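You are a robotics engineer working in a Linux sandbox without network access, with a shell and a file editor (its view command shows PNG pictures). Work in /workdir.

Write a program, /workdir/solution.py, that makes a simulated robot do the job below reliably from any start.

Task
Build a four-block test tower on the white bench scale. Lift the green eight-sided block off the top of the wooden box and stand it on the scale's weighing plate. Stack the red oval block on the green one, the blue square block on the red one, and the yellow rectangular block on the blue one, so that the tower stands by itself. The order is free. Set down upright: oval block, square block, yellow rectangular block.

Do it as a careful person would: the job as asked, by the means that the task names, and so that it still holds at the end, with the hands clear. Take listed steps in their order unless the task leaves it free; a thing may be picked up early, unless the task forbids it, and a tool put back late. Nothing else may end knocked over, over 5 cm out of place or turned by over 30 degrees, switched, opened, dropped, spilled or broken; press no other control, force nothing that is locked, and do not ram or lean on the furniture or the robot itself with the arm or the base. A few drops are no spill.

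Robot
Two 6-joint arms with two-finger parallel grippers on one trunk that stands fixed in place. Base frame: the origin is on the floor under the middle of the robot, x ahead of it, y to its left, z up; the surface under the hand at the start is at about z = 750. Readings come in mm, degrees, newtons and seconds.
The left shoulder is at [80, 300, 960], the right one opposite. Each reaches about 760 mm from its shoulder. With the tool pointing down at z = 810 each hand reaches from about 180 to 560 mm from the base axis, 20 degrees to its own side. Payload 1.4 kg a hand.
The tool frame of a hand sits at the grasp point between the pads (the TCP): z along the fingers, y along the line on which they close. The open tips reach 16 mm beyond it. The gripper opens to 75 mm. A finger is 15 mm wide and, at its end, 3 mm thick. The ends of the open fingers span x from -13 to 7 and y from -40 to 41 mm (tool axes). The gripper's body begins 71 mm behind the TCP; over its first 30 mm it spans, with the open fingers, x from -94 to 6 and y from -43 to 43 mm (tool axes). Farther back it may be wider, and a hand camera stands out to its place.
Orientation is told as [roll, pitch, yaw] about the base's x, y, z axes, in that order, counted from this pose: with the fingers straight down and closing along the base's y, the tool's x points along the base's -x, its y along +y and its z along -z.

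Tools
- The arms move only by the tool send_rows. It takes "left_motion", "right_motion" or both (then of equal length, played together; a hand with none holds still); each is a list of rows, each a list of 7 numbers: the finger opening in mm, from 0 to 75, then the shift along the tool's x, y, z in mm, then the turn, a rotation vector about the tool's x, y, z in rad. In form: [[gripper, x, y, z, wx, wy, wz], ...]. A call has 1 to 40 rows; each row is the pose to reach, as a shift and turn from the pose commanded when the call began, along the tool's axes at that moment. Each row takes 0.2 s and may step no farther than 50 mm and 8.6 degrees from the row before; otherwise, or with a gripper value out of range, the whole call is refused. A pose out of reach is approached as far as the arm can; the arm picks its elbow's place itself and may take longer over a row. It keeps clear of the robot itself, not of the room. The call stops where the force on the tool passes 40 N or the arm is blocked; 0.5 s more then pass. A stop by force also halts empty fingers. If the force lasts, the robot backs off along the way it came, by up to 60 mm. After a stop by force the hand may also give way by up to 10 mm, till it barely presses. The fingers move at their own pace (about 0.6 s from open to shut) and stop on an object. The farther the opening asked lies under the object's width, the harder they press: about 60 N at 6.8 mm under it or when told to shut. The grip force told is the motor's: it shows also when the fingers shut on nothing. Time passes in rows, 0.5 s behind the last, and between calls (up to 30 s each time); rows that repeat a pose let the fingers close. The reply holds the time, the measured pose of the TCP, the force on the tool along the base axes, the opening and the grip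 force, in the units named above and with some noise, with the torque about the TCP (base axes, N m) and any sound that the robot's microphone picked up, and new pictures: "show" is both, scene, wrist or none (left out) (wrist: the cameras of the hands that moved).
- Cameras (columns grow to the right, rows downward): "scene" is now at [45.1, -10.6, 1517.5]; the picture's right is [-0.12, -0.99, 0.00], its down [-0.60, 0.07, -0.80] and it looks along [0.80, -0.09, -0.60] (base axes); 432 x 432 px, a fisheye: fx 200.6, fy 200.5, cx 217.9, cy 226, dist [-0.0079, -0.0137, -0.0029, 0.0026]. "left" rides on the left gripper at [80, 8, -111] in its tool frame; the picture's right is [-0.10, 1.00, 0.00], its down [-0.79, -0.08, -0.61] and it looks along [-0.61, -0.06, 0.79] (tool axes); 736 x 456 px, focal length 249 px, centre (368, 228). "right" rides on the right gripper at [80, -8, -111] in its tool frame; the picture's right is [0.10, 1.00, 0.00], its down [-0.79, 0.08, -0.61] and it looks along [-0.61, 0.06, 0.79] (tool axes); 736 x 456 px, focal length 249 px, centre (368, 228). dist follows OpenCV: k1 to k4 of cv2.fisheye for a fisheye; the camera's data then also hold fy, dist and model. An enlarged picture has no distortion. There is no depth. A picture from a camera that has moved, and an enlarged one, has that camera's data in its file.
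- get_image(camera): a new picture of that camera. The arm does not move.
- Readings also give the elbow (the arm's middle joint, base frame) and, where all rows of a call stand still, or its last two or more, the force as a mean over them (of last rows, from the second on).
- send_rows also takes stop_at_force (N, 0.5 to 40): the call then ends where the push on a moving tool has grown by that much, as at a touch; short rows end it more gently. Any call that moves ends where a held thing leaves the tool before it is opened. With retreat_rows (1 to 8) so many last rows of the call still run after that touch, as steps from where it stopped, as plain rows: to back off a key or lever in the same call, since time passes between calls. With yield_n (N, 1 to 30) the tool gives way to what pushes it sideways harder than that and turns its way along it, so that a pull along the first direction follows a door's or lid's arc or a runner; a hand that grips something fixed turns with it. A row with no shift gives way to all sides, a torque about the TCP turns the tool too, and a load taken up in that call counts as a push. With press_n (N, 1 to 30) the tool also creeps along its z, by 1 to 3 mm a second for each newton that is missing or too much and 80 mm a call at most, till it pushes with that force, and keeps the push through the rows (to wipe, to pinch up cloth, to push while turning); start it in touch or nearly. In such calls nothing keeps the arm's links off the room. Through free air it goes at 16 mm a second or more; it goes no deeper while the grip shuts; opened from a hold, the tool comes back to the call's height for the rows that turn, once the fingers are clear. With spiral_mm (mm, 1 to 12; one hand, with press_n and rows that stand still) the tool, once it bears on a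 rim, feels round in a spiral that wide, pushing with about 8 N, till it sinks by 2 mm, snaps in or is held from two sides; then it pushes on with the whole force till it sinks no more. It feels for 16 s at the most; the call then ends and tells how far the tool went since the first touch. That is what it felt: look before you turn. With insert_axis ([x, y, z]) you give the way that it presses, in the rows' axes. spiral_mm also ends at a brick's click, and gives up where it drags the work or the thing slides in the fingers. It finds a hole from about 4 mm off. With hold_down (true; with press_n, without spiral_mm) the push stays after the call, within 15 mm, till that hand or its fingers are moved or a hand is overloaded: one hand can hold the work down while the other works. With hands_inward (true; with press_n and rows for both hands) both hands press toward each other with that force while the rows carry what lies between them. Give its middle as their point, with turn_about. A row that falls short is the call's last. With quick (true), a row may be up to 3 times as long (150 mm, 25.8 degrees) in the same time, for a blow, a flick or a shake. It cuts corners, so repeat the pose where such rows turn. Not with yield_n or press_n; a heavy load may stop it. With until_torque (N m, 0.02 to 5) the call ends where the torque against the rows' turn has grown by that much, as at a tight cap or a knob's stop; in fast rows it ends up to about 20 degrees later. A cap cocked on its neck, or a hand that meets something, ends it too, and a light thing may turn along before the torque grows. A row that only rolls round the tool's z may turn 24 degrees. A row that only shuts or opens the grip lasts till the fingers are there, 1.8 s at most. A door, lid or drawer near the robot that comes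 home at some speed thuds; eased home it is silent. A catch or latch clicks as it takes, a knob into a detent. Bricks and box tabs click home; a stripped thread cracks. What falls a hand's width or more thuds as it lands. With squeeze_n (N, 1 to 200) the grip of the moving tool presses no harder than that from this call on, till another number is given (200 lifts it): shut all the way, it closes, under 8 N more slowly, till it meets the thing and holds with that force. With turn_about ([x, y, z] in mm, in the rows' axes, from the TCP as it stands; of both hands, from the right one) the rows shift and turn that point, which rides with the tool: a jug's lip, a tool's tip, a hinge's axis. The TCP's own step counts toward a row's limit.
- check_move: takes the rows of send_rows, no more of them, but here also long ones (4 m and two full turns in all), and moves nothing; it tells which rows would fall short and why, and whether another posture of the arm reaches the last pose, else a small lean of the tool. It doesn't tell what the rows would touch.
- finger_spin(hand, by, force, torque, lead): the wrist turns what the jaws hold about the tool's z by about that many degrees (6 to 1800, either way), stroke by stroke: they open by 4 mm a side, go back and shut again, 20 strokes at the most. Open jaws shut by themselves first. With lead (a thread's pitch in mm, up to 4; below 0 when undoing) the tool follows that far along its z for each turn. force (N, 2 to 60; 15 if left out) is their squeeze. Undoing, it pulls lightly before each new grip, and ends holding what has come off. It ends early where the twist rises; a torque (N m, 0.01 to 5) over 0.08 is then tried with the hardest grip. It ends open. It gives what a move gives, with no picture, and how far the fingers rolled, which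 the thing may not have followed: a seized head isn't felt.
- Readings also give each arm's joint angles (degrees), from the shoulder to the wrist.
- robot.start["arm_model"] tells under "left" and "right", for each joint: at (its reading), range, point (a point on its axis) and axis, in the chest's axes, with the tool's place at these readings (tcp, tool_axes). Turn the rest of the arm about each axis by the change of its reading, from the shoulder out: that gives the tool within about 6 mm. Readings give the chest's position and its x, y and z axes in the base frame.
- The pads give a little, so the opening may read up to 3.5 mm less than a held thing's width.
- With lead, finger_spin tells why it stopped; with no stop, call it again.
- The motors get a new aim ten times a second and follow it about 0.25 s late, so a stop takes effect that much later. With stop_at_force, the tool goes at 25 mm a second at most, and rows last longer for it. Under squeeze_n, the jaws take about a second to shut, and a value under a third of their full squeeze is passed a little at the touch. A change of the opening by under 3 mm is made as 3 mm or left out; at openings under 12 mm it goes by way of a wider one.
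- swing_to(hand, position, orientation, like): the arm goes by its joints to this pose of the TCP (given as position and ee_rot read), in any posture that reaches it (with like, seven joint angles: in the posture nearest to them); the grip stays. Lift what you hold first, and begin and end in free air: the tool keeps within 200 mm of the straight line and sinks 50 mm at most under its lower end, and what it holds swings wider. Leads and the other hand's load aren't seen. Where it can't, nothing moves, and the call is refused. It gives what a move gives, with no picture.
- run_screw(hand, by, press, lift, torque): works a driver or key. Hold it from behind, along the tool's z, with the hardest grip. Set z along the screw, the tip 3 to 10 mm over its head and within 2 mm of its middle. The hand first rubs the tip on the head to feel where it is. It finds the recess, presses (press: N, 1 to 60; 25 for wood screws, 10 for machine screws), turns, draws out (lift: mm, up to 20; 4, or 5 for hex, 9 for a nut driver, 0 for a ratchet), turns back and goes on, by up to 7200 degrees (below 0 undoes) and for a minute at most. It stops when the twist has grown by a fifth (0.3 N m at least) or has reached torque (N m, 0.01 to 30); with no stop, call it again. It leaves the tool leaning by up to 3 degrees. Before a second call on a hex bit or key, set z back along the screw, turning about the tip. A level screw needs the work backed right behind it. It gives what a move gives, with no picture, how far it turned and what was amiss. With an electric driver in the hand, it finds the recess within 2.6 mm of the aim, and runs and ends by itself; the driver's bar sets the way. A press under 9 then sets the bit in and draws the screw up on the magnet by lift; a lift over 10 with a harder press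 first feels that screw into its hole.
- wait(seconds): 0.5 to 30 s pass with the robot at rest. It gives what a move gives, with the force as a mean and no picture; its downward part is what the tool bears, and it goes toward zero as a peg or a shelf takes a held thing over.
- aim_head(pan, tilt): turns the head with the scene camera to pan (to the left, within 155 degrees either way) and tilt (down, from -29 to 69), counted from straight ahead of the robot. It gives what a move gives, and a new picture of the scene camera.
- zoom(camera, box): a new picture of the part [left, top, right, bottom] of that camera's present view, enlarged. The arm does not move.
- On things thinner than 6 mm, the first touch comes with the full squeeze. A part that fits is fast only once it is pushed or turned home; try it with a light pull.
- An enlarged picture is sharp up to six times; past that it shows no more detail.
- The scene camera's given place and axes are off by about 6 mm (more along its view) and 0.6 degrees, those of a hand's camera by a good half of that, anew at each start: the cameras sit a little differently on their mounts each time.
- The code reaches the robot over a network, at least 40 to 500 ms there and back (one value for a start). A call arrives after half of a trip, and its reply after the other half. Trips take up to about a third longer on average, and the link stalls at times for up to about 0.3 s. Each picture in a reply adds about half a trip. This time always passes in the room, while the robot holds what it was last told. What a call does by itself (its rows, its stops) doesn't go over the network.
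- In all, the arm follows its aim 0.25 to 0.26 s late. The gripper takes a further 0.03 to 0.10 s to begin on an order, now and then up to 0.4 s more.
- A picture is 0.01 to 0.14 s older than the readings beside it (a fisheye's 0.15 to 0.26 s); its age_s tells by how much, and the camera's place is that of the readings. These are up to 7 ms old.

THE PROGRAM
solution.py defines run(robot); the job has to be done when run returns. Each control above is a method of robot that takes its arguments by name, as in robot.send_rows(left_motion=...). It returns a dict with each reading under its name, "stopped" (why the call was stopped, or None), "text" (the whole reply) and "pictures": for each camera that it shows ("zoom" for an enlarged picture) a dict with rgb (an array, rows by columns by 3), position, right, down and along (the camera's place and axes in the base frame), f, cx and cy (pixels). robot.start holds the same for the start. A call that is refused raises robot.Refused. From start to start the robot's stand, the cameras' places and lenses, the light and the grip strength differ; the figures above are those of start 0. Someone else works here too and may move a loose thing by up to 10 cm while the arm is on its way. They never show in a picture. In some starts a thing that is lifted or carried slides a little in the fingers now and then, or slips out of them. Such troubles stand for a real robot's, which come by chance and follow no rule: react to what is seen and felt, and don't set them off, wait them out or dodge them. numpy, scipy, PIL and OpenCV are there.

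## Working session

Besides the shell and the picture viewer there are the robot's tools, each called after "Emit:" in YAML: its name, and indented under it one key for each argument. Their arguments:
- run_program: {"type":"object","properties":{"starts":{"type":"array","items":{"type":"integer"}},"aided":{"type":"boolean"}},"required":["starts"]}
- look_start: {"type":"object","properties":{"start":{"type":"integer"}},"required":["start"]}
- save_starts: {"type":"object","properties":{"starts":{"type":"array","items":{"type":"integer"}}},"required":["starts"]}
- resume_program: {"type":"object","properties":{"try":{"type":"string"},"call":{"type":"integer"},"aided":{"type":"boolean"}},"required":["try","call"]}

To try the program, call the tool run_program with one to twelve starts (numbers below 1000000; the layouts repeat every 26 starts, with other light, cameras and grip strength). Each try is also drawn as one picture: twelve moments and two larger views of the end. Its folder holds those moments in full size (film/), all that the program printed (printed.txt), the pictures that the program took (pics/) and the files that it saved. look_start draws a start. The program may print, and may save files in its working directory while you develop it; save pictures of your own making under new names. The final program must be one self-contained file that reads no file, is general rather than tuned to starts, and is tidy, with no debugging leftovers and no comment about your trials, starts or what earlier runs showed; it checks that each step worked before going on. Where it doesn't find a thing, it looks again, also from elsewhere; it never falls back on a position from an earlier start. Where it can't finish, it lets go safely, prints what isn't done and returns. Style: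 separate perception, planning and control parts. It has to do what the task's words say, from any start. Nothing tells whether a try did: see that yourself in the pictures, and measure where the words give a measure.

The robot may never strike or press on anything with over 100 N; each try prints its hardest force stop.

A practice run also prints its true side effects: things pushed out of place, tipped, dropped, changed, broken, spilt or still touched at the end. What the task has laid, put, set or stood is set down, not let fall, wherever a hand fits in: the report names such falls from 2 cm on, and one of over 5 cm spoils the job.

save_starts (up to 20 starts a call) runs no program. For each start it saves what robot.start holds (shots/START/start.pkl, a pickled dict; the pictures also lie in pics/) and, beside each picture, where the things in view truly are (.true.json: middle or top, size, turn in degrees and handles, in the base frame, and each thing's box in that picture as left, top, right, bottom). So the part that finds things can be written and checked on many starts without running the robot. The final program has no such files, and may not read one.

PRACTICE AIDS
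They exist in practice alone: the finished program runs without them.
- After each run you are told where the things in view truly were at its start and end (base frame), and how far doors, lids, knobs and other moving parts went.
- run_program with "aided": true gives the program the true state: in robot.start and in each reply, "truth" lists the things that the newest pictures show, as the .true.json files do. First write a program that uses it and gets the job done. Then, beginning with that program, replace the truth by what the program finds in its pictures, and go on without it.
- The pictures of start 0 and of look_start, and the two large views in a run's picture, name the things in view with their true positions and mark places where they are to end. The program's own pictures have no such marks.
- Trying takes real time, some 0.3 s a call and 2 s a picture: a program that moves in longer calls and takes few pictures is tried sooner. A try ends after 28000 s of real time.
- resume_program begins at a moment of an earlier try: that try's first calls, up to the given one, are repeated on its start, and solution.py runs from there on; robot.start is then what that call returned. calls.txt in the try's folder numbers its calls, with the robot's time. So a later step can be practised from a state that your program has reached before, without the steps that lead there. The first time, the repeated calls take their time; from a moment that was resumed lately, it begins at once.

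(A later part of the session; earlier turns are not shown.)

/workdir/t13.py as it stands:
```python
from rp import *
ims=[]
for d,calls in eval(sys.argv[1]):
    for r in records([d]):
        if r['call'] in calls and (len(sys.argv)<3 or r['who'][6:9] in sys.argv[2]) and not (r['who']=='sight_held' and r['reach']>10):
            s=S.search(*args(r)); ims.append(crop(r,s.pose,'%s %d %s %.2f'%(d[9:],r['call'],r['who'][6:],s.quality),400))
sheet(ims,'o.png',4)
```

Emit:
run_program:
  starts: [210,211,212,213,214,215]
  aided: true

```text
start 210: the program ran to its end; ended at 353 s after 230 calls; force stops 0; side effects: none; picture: runs/011_start210/film.png
truly, at the start (base frame, mm): octagon block middle [544.0, -53.0, 913.0], turned -90.0 degrees; bench scale pan top [538.0, -250.0, 768.0], turned -90.0 degrees; oval block middle [500.0, 150.0, 770.0], turned -90.0 degrees; square block middle [380.0, -90.0, 764.0], turned -90.0 degrees; rectangle block middle [400.0, 100.0, 770.0], turned -90.0 degrees; bench scale tare button middle [434.0, -305.0, 769.0], slid to -0.0 (shut 0.0, open 2.0); bench scale middle [520.0, -250.0, 759.0], turned -90.0 degrees; diamond block middle [537.0, -61.0, 819.0], turned -40.0 degrees; sliding lid middle [552.0, 51.0, 829.0], slid to -0.0 (shut 0.0, open 120.0); network plug middle [672.0, 347.0, 776.0], turned -100.0 degrees; round power plug middle [668.0, 371.0, 771.0], turned -100.0 degrees; clover block middle [530.0, -12.0, 814.0], turned -4.0 degrees; star block middle [581.0, -47.0, 779.0], turned -59.0 degrees; shape sorter box middle [568.0, -8.0, 821.0], turned -74.0 degrees; hexagon block middle [525.0, -8.0, 776.0], turned -70.0 degrees; triangle block middle [618.0, -31.0, 779.0], turned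 -40.0 degrees
truly, at the end (base frame, mm): octagon block middle [540.0, -252.0, 788.0], turned -132.0 degrees; bench scale pan top [538.0, -250.0, 768.0], turned -90.0 degrees; oval block middle [541.0, -250.0, 828.0], turned -89.0 degrees; square block middle [538.0, -252.0, 868.0], turned 121.0 degrees; rectangle block middle [540.0, -252.0, 908.0], turned -103.0 degrees; bench scale tare button middle [434.0, -305.0, 769.0], slid to -0.0 (shut 0.0, open 2.0); bench scale middle [520.0, -250.0, 759.0], turned -90.0 degrees; round peg middle [485.0, -690.0, 784.0], turned -90.0 degrees; round power plug middle [668.0, 371.0, 771.0], turned -100.0 degrees; network plug middle [672.0, 347.0, 776.0], turned -100.0 degrees; square peg middle [485.0, -740.0, 784.0], turned -90.0 degrees; sorting tray middle [450.0, -750.0, 762.0], turned -90.0 degrees; mobile phone middle [677.0, -495.0, 754.0], turned -94.0 degrees; diamond block middle [537.0, -61.0, 819.0], turned -40.0 degrees; hexagonal peg middle [485.0, -790.0, 784.0], turned -90.0 degrees
truly, parts that move: bench scale tare button slides from 0 (shut) to 2 (open) mm: -0 at the start, -0 to -0 on the way, -0 at the end; sliding lid slides from 0 (shut) to 120 (open) mm: -0 at the start, -0 to -0 on the way, -0 at the end
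the yellow rectangular block has slipped from the fingers
The tower stands: green, red, blue and yellow on the scale.

start 211: the program ran to its end; ended at 278 s after 186 calls; force stops 0; side effects: block square was dropped, not set down; picture: runs/011_start211/film.png
truly, at the start (base frame, mm): octagon block middle [544.0, -3.0, 913.0], turned -90.0 degrees; bench scale pan top [538.0, -200.0, 768.0], turned -90.0 degrees; oval block middle [500.0, 200.0, 770.0], turned -90.0 degrees; square block middle [380.0, -40.0, 764.0], turned -90.0 degrees; rectangle block middle [400.0, 150.0, 770.0], turned -90.0 degrees; bench scale tare button middle [434.0, -255.0, 769.0], slid to -0.0 (shut 0.0, open 2.0); bench scale middle [520.0, -200.0, 759.0], turned -90.0 degrees; sliding lid middle [552.0, 101.0, 829.0], slid to -0.0 (shut 0.0, open 120.0); clover block middle [530.0, 38.0, 814.0], turned -4.0 degrees; hexagon block middle [525.0, 42.0, 776.0], turned -70.0 degrees; diamond block middle [537.0, -11.0, 819.0], turned -40.0 degrees; shape sorter box middle [568.0, 42.0, 821.0], turned -74.0 degrees; mobile phone middle [677.0, -445.0, 754.0], turned -94.0 degrees; round peg middle [485.0, -640.0, 784.0], turned -90.0 degrees; sorting tray middle [450.0, -700.0, 762.0], turned -90.0 degrees; power lead middle [814.0, 263.0, 746.0]
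truly, at the end (base frame, mm): octagon block middle [539.0, -199.0, 788.0], turned -117.0 degrees; bench scale pan top [538.0, -200.0, 768.0], turned -90.0 degrees; oval block middle [542.0, -202.0, 828.0], turned -75.0 degrees; square block middle [489.0, -79.0, 764.0], turned 112.0 degrees; rectangle block middle [400.0, 150.0, 770.0], turned -90.0 degrees; bench scale tare button middle [434.0, -255.0, 769.0], slid to -0.0 (shut 0.0, open 2.0); round peg middle [485.0, -640.0, 784.0], turned -90.0 degrees; bench scale middle [520.0, -200.0, 759.0], turned -90.0 degrees; square peg middle [485.0, -690.0, 784.0], turned -90.0 degrees; sorting tray middle [450.0, -700.0, 762.0], turned -90.0 degrees; hexagonal peg middle [485.0, -740.0, 784.0], turned -90.0 degrees; sliding lid middle [552.0, 101.0, 829.0], slid to -0.0 (shut 0.0, open 120.0); mobile phone middle [677.0, -445.0, 754.0], turned -94.0 degrees
truly, parts that move: bench scale tare button slides from 0 (shut) to 2 (open) mm: -0 at the start, -0 to -0 on the way, -0 at the end; sliding lid slides from 0 (shut) to 120 (open) mm: -0 at the start, -0 to -0 on the way, -0 at the end
the blue square block has slipped from the fingers
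there is no free way to move the blue square block
there is no free way to move the blue square block
there is no free way to move the blue square block
there is no free way to move the blue square block
there is no free way to move the blue square block
Not done: blue square block, yellow rectangular block not stacked.

start 212: the program ran to its end; ended at 491 s after 253 calls; force stops 0; side effects: none; picture: runs/011_start212/film.png
truly, at the start (base frame, mm): octagon block middle [594.0, 47.0, 913.0], turned -90.0 degrees; bench scale pan top [588.0, -150.0, 768.0], turned -90.0 degrees; oval block middle [550.0, 250.0, 770.0], turned -90.0 degrees; square block middle [430.0, 10.0, 764.0], turned -90.0 degrees; rectangle block middle [450.0, 200.0, 770.0], turned -90.0 degrees; bench scale middle [570.0, -150.0, 759.0], turned -90.0 degrees; sliding lid middle [602.0, 151.0, 829.0], slid to -0.0 (shut 0.0, open 120.0); clover block middle [580.0, 88.0, 814.0], turned -4.0 degrees; shape sorter box middle [618.0, 92.0, 821.0], turned -74.0 degrees; diamond block middle [587.0, 39.0, 819.0], turned -40.0 degrees; round peg middle [535.0, -590.0, 784.0], turned -90.0 degrees; mobile phone middle [727.0, -395.0, 754.0], turned -94.0 degrees; square peg middle [535.0, -640.0, 784.0], turned -90.0 degrees; sorting tray middle [500.0, -650.0, 762.0], turned -90.0 degrees; hexagonal peg middle [535.0, -690.0, 784.0], turned -90.0 degrees
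truly, at the end (base frame, mm): octagon block middle [553.0, -134.0, 785.0], turned -168.0 degrees; bench scale pan top [588.0, -150.0, 768.0], turned -90.0 degrees; oval block middle [574.0, -176.0, 788.0], turned -64.0 degrees; square block middle [468.0, 19.0, 764.0], turned 127.0 degrees; rectangle block middle [425.0, 49.0, 770.0], turned -5.0 degrees; bench scale tare button middle [484.0, -205.0, 769.0], slid to -0.0 (shut 0.0, open 2.0); round peg middle [535.0, -590.0, 784.0], turned -90.0 degrees; sorting tray middle [500.0, -650.0, 762.0], turned -90.0 degrees; square peg middle [535.0, -640.0, 784.0], turned -90.0 degrees; hexagonal peg middle [535.0, -690.0, 784.0], turned -90.0 degrees; bench scale middle [570.0, -150.0, 759.0], turned -90.0 degrees; sliding lid middle [632.0, 199.0, 829.0], slid to -0.0 (shut 0.0, open 120.0); clover block middle [586.0, 149.0, 814.0], turned -27.0 degrees; mobile phone middle [727.0, -395.0, 754.0], turned -94.0 degrees; hexagon block middle [584.0, 154.0, 776.0], turned -92.0 degrees; diamond block middle [575.0, 100.0, 819.0], turned -61.0 degrees
truly, parts that move: sliding lid slides from 0 (shut) to 120 (open) mm: -0 at the start, -0 to -0 on the way, -0 at the end; bench scale tare button slides from 0 (shut) to 2 (open) mm: -0 at the start, -0 to -0 on the way, -0 at the end; controller turret turns from 0 (shut) to -50 (open) degrees: 0 at the start, 0 to 0 on the way, 0 at the end
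the blue square block has slipped from the fingers
the blue square block is not to be seen between the fingers
the blue square block has slipped from the fingers
there is no free way to move the red oval block
there is no free way to move the red oval block
there is no free way to move the red oval block
there is no free way to move the red oval block
Not done: green eight-sided block, red oval block, blue square block, yellow rectangular block not stacked.

start 213: the program ran to its end; ended at 497 s after 306 calls; force stops 0; side effects: none; picture: runs/011_start213/film.png
truly, at the start (base frame, mm): octagon block middle [544.0, 47.0, 913.0], turned -90.0 degrees; bench scale pan top [538.0, -150.0, 768.0], turned -90.0 degrees; oval block middle [500.0, 250.0, 770.0], turned -90.0 degrees; square block middle [380.0, 10.0, 764.0], turned -90.0 degrees; rectangle block middle [400.0, 200.0, 770.0], turned -90.0 degrees; bench scale tare button middle [434.0, -205.0, 769.0], slid to -0.0 (shut 0.0, open 2.0); sliding lid middle [552.0, 151.0, 829.0], slid to -0.0 (shut 0.0, open 120.0); bench scale middle [520.0, -150.0, 759.0], turned -90.0 degrees; clover block middle [530.0, 88.0, 814.0], turned -4.0 degrees; hexagon block middle [525.0, 92.0, 776.0], turned -70.0 degrees; shape sorter box middle [568.0, 92.0, 821.0], turned -74.0 degrees; diamond block middle [537.0, 39.0, 819.0], turned -40.0 degrees; round peg middle [485.0, -590.0, 784.0], turned -90.0 degrees; mobile phone middle [677.0, -395.0, 754.0], turned -94.0 degrees; square peg middle [485.0, -640.0, 784.0], turned -90.0 degrees; sorting tray middle [450.0, -650.0, 762.0], turned -90.0 degrees
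truly, at the end (base frame, mm): octagon block middle [541.0, -151.0, 788.0], turned -118.0 degrees; bench scale pan top [538.0, -150.0, 768.0], turned -90.0 degrees; oval block middle [541.0, -150.0, 828.0], turned -73.0 degrees; square block middle [535.0, -149.0, 868.0], turned 74.0 degrees; rectangle block middle [536.0, -153.0, 908.0], turned -166.0 degrees; bench scale tare button middle [434.0, -205.0, 769.0], slid to -0.0 (shut 0.0, open 2.0); square peg middle [485.0, -640.0, 784.0], turned -90.0 degrees; sorting tray middle [450.0, -650.0, 762.0], turned -90.0 degrees; hexagonal peg middle [485.0, -690.0, 784.0], turned -90.0 degrees; sliding lid middle [552.0, 151.0, 829.0], slid to -0.0 (shut 0.0, open 120.0); bench scale middle [520.0, -150.0, 759.0], turned -90.0 degrees; clover block middle [530.0, 88.0, 814.0], turned -4.0 degrees; mobile phone middle [677.0, -395.0, 754.0], turned -94.0 degrees; hexagon block middle [525.0, 92.0, 776.0], turned -70.0 degrees; shape sorter box middle [568.0, 92.0, 821.0], turned -74.0 degrees; diamond block middle [537.0, 39.0, 819.0], turned -40.0 degrees
truly, parts that move: bench scale tare button slides from 0 (shut) to 2 (open) mm: -0 at the start, -0 to -0 on the way, -0 at the end; sliding lid slides from 0 (shut) to 120 (open) mm: -0 at the start, -0 to -0 on the way, -0 at the end
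the blue square block has slipped from the fingers
The tower stands: green, red, blue and yellow on the scale.

start 214: the program ran to its end; ended at 461 s after 303 calls; force stops 0; side effects: none; picture: runs/011_start214/film.png
truly, at the start (base frame, mm): octagon block middle [544.0, -53.0, 913.0], turned -90.0 degrees; bench scale pan top [538.0, -250.0, 768.0], turned -90.0 degrees; oval block middle [500.0, 150.0, 770.0], turned -90.0 degrees; square block middle [380.0, -90.0, 764.0], turned -90.0 degrees; rectangle block middle [400.0, 100.0, 770.0], turned -90.0 degrees; bench scale tare button middle [434.0, -305.0, 769.0], slid to -0.0 (shut 0.0, open 2.0); bench scale middle [520.0, -250.0, 759.0], turned -90.0 degrees; diamond block middle [537.0, -61.0, 819.0], turned -40.0 degrees; sliding lid middle [552.0, 51.0, 829.0], slid to -0.0 (shut 0.0, open 120.0); network plug middle [672.0, 347.0, 776.0], turned -100.0 degrees; parallelogram block middle [535.0, -49.0, 779.0], turned -70.0 degrees; round power plug middle [668.0, 371.0, 771.0], turned -100.0 degrees; clover block middle [530.0, -12.0, 814.0], turned -4.0 degrees; star block middle [581.0, -47.0, 779.0], turned -59.0 degrees; shape sorter box middle [568.0, -8.0, 821.0], turned -74.0 degrees; hexagon block middle [525.0, -8.0, 776.0], turned -70.0 degrees
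truly, at the end (base frame, mm): octagon block middle [540.0, -250.0, 788.0], turned -133.0 degrees; bench scale pan top [538.0, -250.0, 768.0], turned -90.0 degrees; oval block middle [540.0, -253.0, 828.0], turned -103.0 degrees; square block middle [540.0, -253.0, 868.0], turned 134.0 degrees; rectangle block middle [545.0, -251.0, 908.0], turned -88.0 degrees; bench scale tare button middle [434.0, -305.0, 769.0], slid to -0.0 (shut 0.0, open 2.0); bench scale middle [520.0, -250.0, 759.0], turned -90.0 degrees; round peg middle [485.0, -690.0, 784.0], turned -90.0 degrees; square peg middle [485.0, -740.0, 784.0], turned -90.0 degrees; sorting tray middle [450.0, -750.0, 762.0], turned -90.0 degrees; round power plug middle [668.0, 371.0, 771.0], turned -100.0 degrees; network plug middle [672.0, 347.0, 776.0], turned -100.0 degrees; mobile phone middle [677.0, -495.0, 754.0], turned -94.0 degrees; hexagonal peg middle [485.0, -790.0, 784.0], turned -90.0 degrees
truly, parts that move: bench scale tare button slides from 0 (shut) to 2 (open) mm: -0 at the start, -0 to -0 on the way, -0 at the end; sliding lid slides from 0 (shut) to 120 (open) mm: -0 at the start, -0 to -0 on the way, -0 at the end
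the red oval block has slipped from the fingers
the red oval block has slipped from the fingers
the right hand does not get to its place
the right hand does not get to its place
The tower stands: green, red, blue and yellow on the scale.

start 215: the program ran to its end; ended at 302 s after 206 calls; force stops 0; side effects: none; picture: runs/011_start215/film.png
truly, at the start (base frame, mm): octagon block middle [544.0, -3.0, 913.0], turned -90.0 degrees; bench scale pan top [538.0, -200.0, 768.0], turned -90.0 degrees; oval block middle [500.0, 200.0, 770.0], turned -90.0 degrees; square block middle [380.0, -40.0, 764.0], turned -90.0 degrees; rectangle block middle [400.0, 150.0, 770.0], turned -90.0 degrees; bench scale tare button middle [434.0, -255.0, 769.0], slid to -0.0 (shut 0.0, open 2.0); bench scale middle [520.0, -200.0, 759.0], turned -90.0 degrees; sliding lid middle [552.0, 101.0, 829.0], slid to -0.0 (shut 0.0, open 120.0); clover block middle [530.0, 38.0, 814.0], turned -4.0 degrees; hexagon block middle [525.0, 42.0, 776.0], turned -70.0 degrees; diamond block middle [537.0, -11.0, 819.0], turned -40.0 degrees; shape sorter box middle [568.0, 42.0, 821.0], turned -74.0 degrees; mobile phone middle [677.0, -445.0, 754.0], turned -94.0 degrees; round peg middle [485.0, -640.0, 784.0], turned -90.0 degrees; sorting tray middle [450.0, -700.0, 762.0], turned -90.0 degrees; power lead middle [814.0, 263.0, 746.0]
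truly, at the end (base frame, mm): octagon block middle [541.0, -199.0, 788.0], turned -117.0 degrees; bench scale pan top [538.0, -200.0, 768.0], turned -90.0 degrees; oval block middle [544.0, -198.0, 828.0], turned -75.0 degrees; square block middle [544.0, -200.0, 868.0], turned 138.0 degrees; rectangle block middle [548.0, -205.0, 908.0], turned -70.0 degrees; bench scale tare button middle [434.0, -255.0, 769.0], slid to -0.0 (shut 0.0, open 2.0); round peg middle [485.0, -640.0, 784.0], turned -90.0 degrees; bench scale middle [520.0, -200.0, 759.0], turned -90.0 degrees; square peg middle [485.0, -690.0, 784.0], turned -90.0 degrees; sorting tray middle [450.0, -700.0, 762.0], turned -90.0 degrees; hexagonal peg middle [485.0, -740.0, 784.0], turned -90.0 degrees; sliding lid middle [552.0, 101.0, 829.0], slid to -0.0 (shut 0.0, open 120.0); mobile phone middle [677.0, -445.0, 754.0], turned -94.0 degrees; clover block middle [530.0, 38.0, 814.0], turned -4.0 degrees; hexagon block middle [525.0, 42.0, 776.0], turned -70.0 degrees
truly, parts that move: bench scale tare button slides from 0 (shut) to 2 (open) mm: -0 at the start, -0 to -0 on the way, -0 at the end; sliding lid slides from 0 (shut) to 120 (open) mm: -0 at the start, -0 to -0 on the way, -0 at the end
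the yellow rectangular block has slipped from the fingers
The tower stands: green, red, blue and yellow on the scale.
```

```bash
cd /workdir && grep -n "PRINT\|PLAN\|seen\|true\|SOUND\|FAULT\|GRASP\|RELEASE\|STOP" runs/011_start212/log.txt | cut -c1-330
```

```text
1:  0   0.0 FAULTS {('late', 5), ('carry', 7)}
5: 10   9.9    seen white [ 562.  -144.7  765.5]; wood [614.5  94.1 821.5]; green [589.6  48.6 913. ]; red [549.2 253.1 770. ]; blue [426.2  14.2 764. ] lying; yellow [449.2 203.9 770. ] tower 0
6: 10   9.9    true green [594.0, 47.0, 913.0] y-90.0 t0; red [550.0, 250.0, 770.0] y-90.0 t0; blue [430.0, 10.0, 764.0] y-90.0 t90; yellow [450.0, 200.0, 770.0] y-90.0 t0; white [570.0, -150.0, 759.0] y-90.0 t0; wood [618.0, 92.0, 821.0] y-74.0 t0
7: 10   9.9 PLAN green right tower 1.2 [586.  45. 917.] hd 45 lean 50 -> [ 577. -150.  792.] hd 60 lean 50 err [0. 0. 0. 0. 0. 0.]
20: 24  44.2 GRASP green w 32.7 N 39.6 held [1.1 1.3 6.8] err [-3.3 -3.6 -8.5 -2.1  0.3 -0. ]
32: 36  65.3 RELEASE green [ 581.  -144.2  789. ] tilt 0.3 TRUE [589.0, -150.0, 788.0] y-74.0 t0 play [0.2 0.8 0.3 0.3 0.2 0.2 0.2 1.  0.4 0.3 0.5 0.4]
37: 45  76.8    seen white [ 562.  -144.8  765.5]; wood [614.8  94.  821.5]; green [ 582.1 -145.9  788. ]; red [549.4 253.1 770. ]; blue [426.3  14.1 764. ] lying; yellow [449.3 203.9 770. ] tower 1
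38: 45  76.8    true green [589.0, -150.0, 788.0] y-74.0 t0; red [550.0, 250.0, 770.0] y-90.0 t0; blue [430.0, 10.0, 764.0] y-90.0 t90; yellow [450.0, 200.0, 770.0] y-90.0 t0; white [570.0, -150.0, 759.0] y-90.0 t0; wood [618.0, 92.0, 821.0] y-74.0 t0
39: 45  76.8 PLAN red left relay 3.6 [546. 253. 776.] hd 4 lean 25 -> [437.  99. 776.] hd 15 lean 25 err [0. 0. 0. 0. 0. 0.]
47: 54 101.4 GRASP red w 29.6 N 41.2 held [-1.6  1.3  7.3] err [-0.5  2.6 -0.3  0.4 -0.4  0. ]
58: 65 123.0 RELEASE red [441.4  99.7 771.4] tilt 0.4 TRUE [441.0, 97.0, 770.0] y-77.0 t0 play [0.3 0.6 0.3 0.2 0.4 0.3 0.2 0.9 0.4 0.2 0.2 0.1]
64: 75 135.8    seen white [ 562.  -144.8  765.5]; wood [614.9  94.1 821.5]; green [ 582.1 -145.9  788. ]; red [439.1 100.7 770. ]; blue [426.3  14.1 764. ] lying; yellow [449.3 203.9 770. ] tower 1
65: 75 135.8    true green [589.0, -150.0, 788.0] y-74.0 t0; red [442.0, 97.0, 770.0] y-77.0 t0; blue [430.0, 10.0, 764.0] y-90.0 t90; yellow [450.0, 200.0, 770.0] y-90.0 t0; white [570.0, -150.0, 759.0] y-90.0 t0; wood [618.0, 92.0, 821.0] y-74.0 t0
66: 75 135.8 PLAN red right tower 0.7 [436. 100. 776.] hd 14 lean 25 -> [ 579. -147.  834.] hd 15 lean 25 err [-6.7  5.  -7.5 -2.3  1.3  0. ]
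77: 87 165.8 GRASP red w 29.6 N 40.4 held [-1.4  0.   5.5] err [-2.7 -0.8 -4.5 -3.2  0.1 -0. ]
98:102 191.3 RELEASE red [ 583.  -144.9  830.9] tilt 0.7 TRUE [592.0, -149.0, 830.0] y-75.0 t0 play [0.1 0.4 0.7 0.2 0.2 0.1 0.1 1.2 0.4 0.6 0.2 0.2]
104:111 204.7    seen white [ 562.  -144.8  765.5]; wood [615.1  94.1 821.5]; red [ 585.4 -143.2  828. ]; green [ 581.8 -145.7  788. ]; blue [426.3  14.1 764. ] lying; yellow [449.3 203.9 770. ] tower 2
105:111 204.7    true green [588.0, -150.0, 788.0] y-75.0 t0; red [592.0, -147.0, 828.0] y-75.0 t0; blue [430.0, 10.0, 764.0] y-90.0 t90; yellow [450.0, 200.0, 770.0] y-90.0 t0; white [570.0, -150.0, 759.0] y-90.0 t0; wood [618.0, 92.0, 821.0] y-74.0 t0
106:111 204.7 PLAN blue right relay 5.9 [423.  14. 774.] hd 0 lean 20 -> [ 439. -329.  774.] hd 75 lean 20 err [-9.2  2.9 -4.3 -2.1  0.2 -0. ]
117:123 234.8 GRASP blue w 27.7 N 39.8 held [-1.4 -1.2 11.8] err [-3.4 -1.5 -1.7 -3.   0.4 -0. ]
127:133 255.2 RELEASE blue [ 440.1 -325.5  765.8] tilt 89.9 TRUE [444.0, -324.0, 765.0] y-14.0 t92 play [0.2 0.6 0.4 0.3 0.3 0.4 0.2 1.  0.7 0.5 0.5 0.2]
132:141 267.0    seen white [ 562.  -144.8  765.5]; wood [615.   94.1 821.5]; red [ 585.4 -143.2  828. ]; green [ 581.8 -145.7  788. ]; blue [ 436.5 -317.1  764. ] lying; yellow [449.3 203.8 770. ] tower 2
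133:141 267.0    true green [588.0, -150.0, 788.0] y-75.0 t0; red [592.0, -147.0, 828.0] y-75.0 t0; blue [444.0, -325.0, 764.0] y-14.0 t90; yellow [450.0, 200.0, 770.0] y-90.0 t0; white [570.0, -150.0, 759.0] y-90.0 t0; wood [618.0, 92.0, 821.0] y-74.0 t0
134:141 267.0 PLAN blue right tower 2.7 [ 435. -322.  776.] hd -105 lean -25 -> [ 574. -150.  873.] hd 30 lean 65 err [-3.4 -1.5 -1.7 -3.   0.4 -0. ]
145:153 294.0 GRASP blue w 27.7 N 40.2 held [ 1.5 -0.6 10.8] err [-6.   6.5 -5.2 -2.7  0.8 -0. ]
152:158 310.3 PRINT FAULT drop blue [ 585. -144.  903.]
153:159 316.2 PRINT the blue square block has slipped from the fingers
156:165 323.8    seen white [ 562.  -144.8  765.5]; wood [615.1  94.1 821.5]; blue [ 577.8 -146.7  868. ]; red [ 584.8 -144.4  828. ]; green [ 581.5 -145.9  788. ]; yellow [449.3 203.8 770. ] tower 3
157:165 323.8    true green [588.0, -150.0, 788.0] y-75.0 t0; red [592.0, -148.0, 828.0] y-74.0 t0; blue [585.0, -150.0, 868.0] y124.0 t0; yellow [450.0, 200.0, 770.0] y-90.0 t0; white [570.0, -150.0, 759.0] y-90.0 t0; wood [618.0, 92.0, 821.0] y-74.0 t0
158:165 323.8 PLAN yellow left relay 3.1 [446. 204. 776.] hd 0 lean 30 -> [457.  24. 776.] hd 15 lean 30 err [-0.5  2.6 -0.3  0.4 -0.4  0. ]
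166:174 347.0 GRASP yellow w 23.2 N 40.9 held [-1.  -1.9  5.2] err [-1.1  3.3  0.6  0.2  0.2 -0. ]
175:183 364.4 RELEASE yellow [461.5  23.2 772.4] tilt 0.6 TRUE [460.0, 19.0, 770.0] y-78.0 t0 play [0.3 0.9 0.2 0.4 0.4 0.3 0.2 0.7 0.7 0.2 0.4 0.3]
181:191 377.9    seen white [ 562.  -144.8  765.5]; wood [615.1  94.1 821.5]; blue [ 577.8 -146.7  868. ]; red [ 585.3 -144.6  828. ]; green [ 581.4 -145.8  788. ]; yellow [457.2  23.  770. ] tower 2
182:191 377.9    true green [588.0, -150.0, 788.0] y-75.0 t0; red [592.0, -148.0, 828.0] y-74.0 t0; blue [585.0, -150.0, 868.0] y124.0 t0; yellow [460.0, 19.0, 770.0] y-78.0 t0; white [570.0, -150.0, 759.0] y-90.0 t0; wood [618.0, 92.0, 821.0] y-74.0 t0
183:191 377.9 PLAN blue right tower 0.1 [ 575. -149.  874.] hd 34 lean 30 -> [ 580. -146.  874.] hd 15 lean 30 err [-1.5  2.1 -9.7 -2.1  1.8  0. ]
195:204 405.8 GRASP blue w 27.7 N 40.1 held [-2.2 -0.2  7.4] err [-7.5  0.3 -5.3 -2.7  1.7  0. ]
198:206 409.6 PRINT FAULT drop blue [ 576. -148.  900.]
208:214 428.6 PRINT the blue square block is not to be seen between the fingers
211:221 435.5    seen white [ 562.  -144.8  765.5]; wood [615.2  94.1 821.5]; green [ 525.7 -171.5  784.4] lying; red [ 566.2 -171.9  788. ]; yellow [457.2  22.9 770. ] tower 0
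212:221 435.5    true green [532.0, -177.0, 785.0] y-94.0 t90; red [574.0, -177.0, 788.0] y-64.0 t0; blue [418.0, -343.0, 792.0] y81.0 t63; yellow [460.0, 19.0, 770.0] y-78.0 t0; white [570.0, -150.0, 759.0] y-90.0 t0; wood [618.0, 92.0, 821.0] y-74.0 t0
213:221 435.5 PLAN blue right relay 33.1 held -> [439.  93. 773.] hd 75 lean 30 err [-23.1 -10.1  62.2  -0.8  -0.3  -0. ]
214:222 447.5 SOUND ['heard: click']
216:223 449.6 STOPPED stopped in row 5 (right hand): the held thing left the tool; the commanded pose is now the measured one clock: 449.6
226:223 449.6 PRINT the blue square block has slipped from the fingers
229:232 459.7    seen white [ 562.  -144.8  765.5]; wood [620.2 140.3 821.5]; green [ 547.4 -129.2  784.4] lying; red [ 566.9 -171.9  788. ]; blue [464.4  23.1 764. ] lying; yellow [421.8  52.6 770. ] tower 0
230:232 459.7    true green [553.0, -134.0, 785.0] y-168.0 t90; red [574.0, -176.0, 788.0] y-64.0 t0; blue [468.0, 19.0, 764.0] y127.0 t90; yellow [425.0, 49.0, 770.0] y-5.0 t0; white [570.0, -150.0, 759.0] y-90.0 t0; wood [624.0, 139.0, 821.0] y-97.0 t0
231:232 459.7 PRINT there is no free way to move the red oval block
233:239 468.5    seen white [ 562.  -144.8  765.5]; wood [620.2 140.3 821.5]; green [ 547.4 -129.2  784.4] lying; red [ 566.9 -171.9  788. ]; blue [464.4  23.1 764. ] lying; yellow [421.8  52.5 770. ] tower 0
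234:239 468.5    true green [553.0, -134.0, 785.0] y-168.0 t90; red [574.0, -176.0, 788.0] y-64.0 t0; blue [468.0, 19.0, 764.0] y127.0 t90; yellow [425.0, 49.0, 770.0] y-5.0 t0; white [570.0, -150.0, 759.0] y-90.0 t0; wood [624.0, 139.0, 821.0] y-97.0 t0
235:239 468.5 PRINT there is no free way to move the red oval block
237:246 476.5    seen white [ 562.  -144.8  765.5]; wood [620.2 140.3 821.5]; green [ 547.4 -129.2  784.4] lying; red [ 566.9 -171.9  788. ]; blue [464.3  23.1 764. ] lying; yellow [421.8  52.5 770. ] tower 0
238:246 476.5    true green [553.0, -134.0, 785.0] y-168.0 t90; red [574.0, -176.0, 788.0] y-64.0 t0; blue [468.0, 19.0, 764.0] y127.0 t90; yellow [425.0, 49.0, 770.0] y-5.0 t0; white [570.0, -150.0, 759.0] y-90.0 t0; wood [624.0, 139.0, 821.0] y-97.0 t0
239:246 476.5 PRINT there is no free way to move the red oval block
241:253 484.6    seen white [ 562.  -144.8  765.5]; wood [620.2 140.4 821.5]; green [ 547.4 -129.2  784.4] lying; red [ 566.9 -171.9  788. ]; blue [464.4  23.1 764. ] lying; yellow [421.8  52.5 770. ] tower 0
242:253 484.6    true green [553.0, -134.0, 785.0] y-168.0 t90; red [574.0, -176.0, 788.0] y-64.0 t0; blue [468.0, 19.0, 764.0] y127.0 t90; yellow [425.0, 49.0, 770.0] y-5.0 t0; white [570.0, -150.0, 759.0] y-90.0 t0; wood [624.0, 139.0, 821.0] y-97.0 t0
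243:253 484.6 PRINT there is no free way to move the red oval block
244:253 484.6 PRINT Not done: green eight-sided block, red oval block, blue square block, yellow rectangular block not stacked.
```

View /workdir/runs/011_start212/film.png

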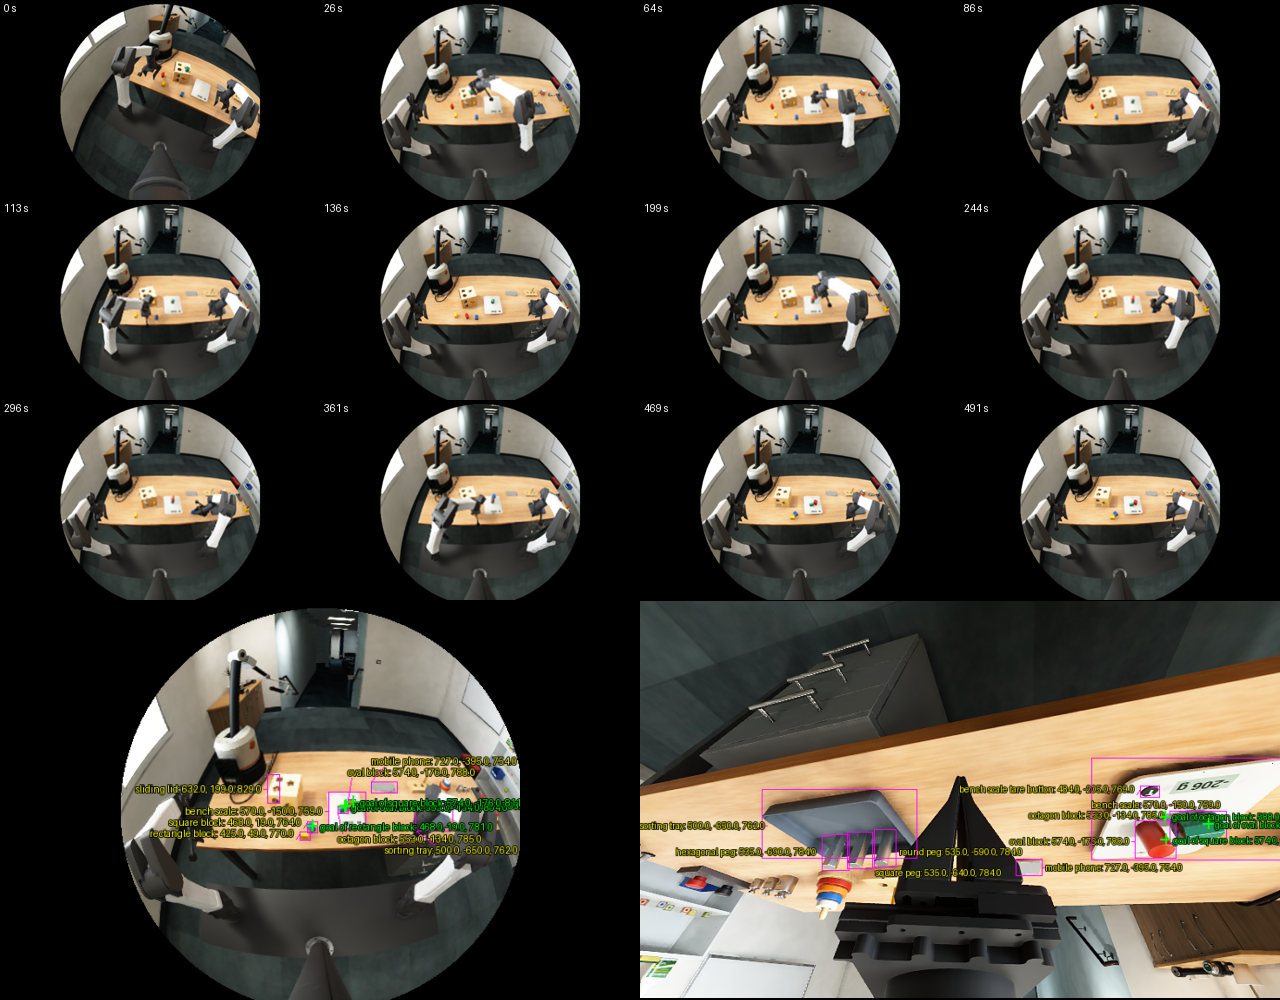

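```bash
cd /workdir && sed -n 194,226p runs/011_start212/log.txt | cut -c1-260; echo; grep -n "PRINT\|PLAN" runs/011_start214/log.txt | cut -c1-200; python t13.py "(('runs/011_start212',range(205,216)),)"
```

```text
203 402.3    sight_resting blue q 0.97 t 1.00 d [ 0.2 -0.1  0.8 -0.3  0.5 -0.2]
204 405.8 GRASP blue w 27.7 N 40.1 held [-2.2 -0.2  7.4] err [-7.5  0.3 -5.3 -2.7  1.7  0. ]
205 408.0   move r 14.0 [ 570. -152.  898.] off [-1.2 -1.7 -6.7 -0.1  0.5 -0.1] w 27.7 F [-0.1, 0.1, -2.1] TRUE [583.0, -150.0, 895.0] y124.0 t1
206 409.6   move r 14.0 [ 571. -151.  905.] off [ 0.  -0.4  0.4 -0.1  0.1 -0. ] w 27.7 F [7.9, 2.0, -1.2] TRUE [584.0, -150.0, 902.0] y124.0 t0
206 409.6 PRINT FAULT drop blue [ 576. -148.  900.]
209 418.1   move r 36.0 [ 564. -151.  905.] off [ 0.4 -0.1 -3.2  0.1  0.6  0.1] w 27.0 F [7.8, 1.6, 0.1] TRUE [571.0, -154.0, 869.0] y104.0 t1
210 418.1    sight_held blue q 0.75 t 0.45 d [ 1.1  1.4  2.6  0.4 -0.6 -0.3]
210 418.1    sight_held blue q 0.70 t 0.77 d [ -3.1   0.3 -19.5  -0.7   1.9  -0.1]
210 418.1    sight_resting red q 0.62 t 0.62 d [ 17.9   9.1 -69.5  -1.4   2.4  29.6]
211 422.6   move r 14.0 [ 621. -137.  962.] off [ 36.4   8.1  56.2   2.7 -11.2  -0.3] w 27.0 F [-4.2, -1.7, 6.6] TRUE [636.0, -133.0, 867.0] y105.0 t36
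212 425.6   move r 14.0 [ 623. -136.  956.] off [ 38.4   9.3  50.8   2.9 -11.5  -0.4] w 27.0 F [-3.8, -1.2, 6.7] TRUE [639.0, -131.0, 863.0] y105.0 t37
213 428.6   move r 14.0 [ 625. -135.  954.] off [ 40.9  10.   48.    3.1 -11.9  -0.1] w 27.0 F [2.1, 0.0, 7.5] TRUE [641.0, -130.0, 860.0] y105.0 t39
214 428.6    sight_held blue q 0.38 t 0.45 d [ 1.2 -0.   7.5 -0.3  1.4 -0. ]
214 428.6    sight_held blue q 0.54 t 0.74 d [  4.4  -0.1 -13.3   4.1 -15.7   0. ]
214 428.6 PRINT the blue square block is not to be seen between the fingers
215 434.0   move r 36.0 [ 416. -358.  879.] off [-4.   2.2 -1.3  0.6  0.4  0. ] w 27.0 F [3.3, -0.6, -1.7] TRUE [418.0, -343.0, 792.0] y81.0 t63
221 435.5 SURVEY scene wo93/100 wh97/99 re^68/77 gr^40/82 gr48/91 gr88/89 re88/95 re44/55 ye90/84 ye86/84 ye61/61
221 435.5    seen white [ 562.  -144.8  765.5]; wood [615.2  94.1 821.5]; green [ 525.7 -171.5  784.4] lying; red [ 566.2 -171.9  788. ]; yellow [457.2  22.9 770. ] tower 0
221 435.5    true green [532.0, -177.0, 785.0] y-94.0 t90; red [574.0, -177.0, 788.0] y-64.0 t0; blue [418.0, -343.0, 792.0] y81.0 t63; yellow [460.0, 19.0, 770.0] y-78.0 t0; white [570.0, -150.0, 759.0] y-90.0 t0; wood [618.0, 92.0, 821.0] y-74.0 t0
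221 435.5 PLAN blue right relay 33.1 held -> [439.  93. 773.] hd 75 lean 30 err [-23.1 -10.1  62.2  -0.8  -0.3  -0. ]
222 447.5 SOUND ['heard: click']
222 447.5   move r 36.0 [436.  90. 869.] off [-3.2 -2.9 -9.3 -1.   1.  -0. ] w 27.0 F [1.8, -0.2, -0.7] TRUE [458.0, 77.0, 776.0] y165.0 t54
223 449.6 STOPPED stopped in row 5 (right hand): the held thing left the tool; the commanded pose is now the measured one clock: 449.6
left_position: [320.3, 417.3, 929.5]
left_ee_rot: [-0.2, -15.6, 19.9]
left_ft_force: [-0.1, -0.2, 0.3]
left_ft_torque: [-0.02, 0.0, -0.03]
left_grip_width: 54.3
left_gripper_force: 0.0
left_joint angles: [-24.4, -0.8, 0.0, 116.2, 49.0, 88.6, -4.4]
left_elbow: [74.8, 306.9, 1224.0]
right
223 449.6 PRINT the blue square block has slipped from the fingers

7: 10   8.0 PLAN green right tower 0.3 [546. -49. 919.] hd 45 lean 35 -> [ 539. -242.  794.] hd -0 lean 35 err [0. 0. 0. 0. 0. 0.]
41: 47  60.8 PLAN red left relay 3.2 [503. 157. 776.] hd 3 lean 25 -> [397.   0. 776.] hd -0 lean 25 err [0. 0. 0. 0. 0. 0.]
70: 79 109.8 PLAN red right tower 0.3 [394.  -6. 776.] hd -2 lean 25 -> [ 543. -243.  834.] hd -0 lean 25 err [ 3.4  7.9 -6.5 -2.6  2.9  0. ]
83: 92 133.7 PRINT FAULT drop red [394.  -8. 895.]
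85: 93 138.6 PRINT the red oval block has slipped from the fingers
90:101 146.3 PLAN red right tower 0.5 [390. -10. 776.] hd -2 lean 30 -> [ 542. -242.  834.] hd -15 lean 30 err [ 4.3  0.3 -2.7 -3.7  1.  -0. ]
110:120 179.6 PRINT FAULT drop red [ 546. -243.  863.]
111:121 183.8 PRINT the red oval block has slipped from the fingers
116:128 190.0 PLAN blue right relay 6.8 [379. -83. 774.] hd 0 lean 30 -> [383.  -5. 774.] hd 120 lean 30 err [ 3.6  5.6 -4.  -1.5  3.3  0.1]
146:160 245.6 PLAN blue right tower 2.9 [386.  -5. 775.] hd -57 lean -20 -> [ 538. -252.  872.] hd 45 lean 70 err [ 3.5  0.5 -4.3 -3.8  1.5 -0. ]
173:187 281.2 PRINT the right hand does not get to its place
180:195 292.1 PLAN blue right tower 3.3 [388.  -7. 776.] hd -57 lean -30 -> [ 536. -238.  875.] hd -30 lean 60 err [ 5.8  1.  -4.5 -3.2  1.8 -0. ]
208:223 335.2 PRINT the right hand does not get to its place
216:232 347.3 PLAN blue right tower 5.1 [395.   6. 775.] hd -43 lean -15 -> [ 538. -252.  871.] hd 45 lean 75 err [-2.1 -8.3 -1.5 -2.6  2.4  0. ]
256:267 404.5 PLAN yellow right tower 0.8 [402. 106. 776.] hd 1 lean 25 -> [ 543. -245.  914.] hd -0 lean 25 err [ 14.5   9.  -12.5  -1.7   2.7   0.1]
298:303 459.9 PRINT The tower stands: green, red, blue and yellow on the scale.
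```

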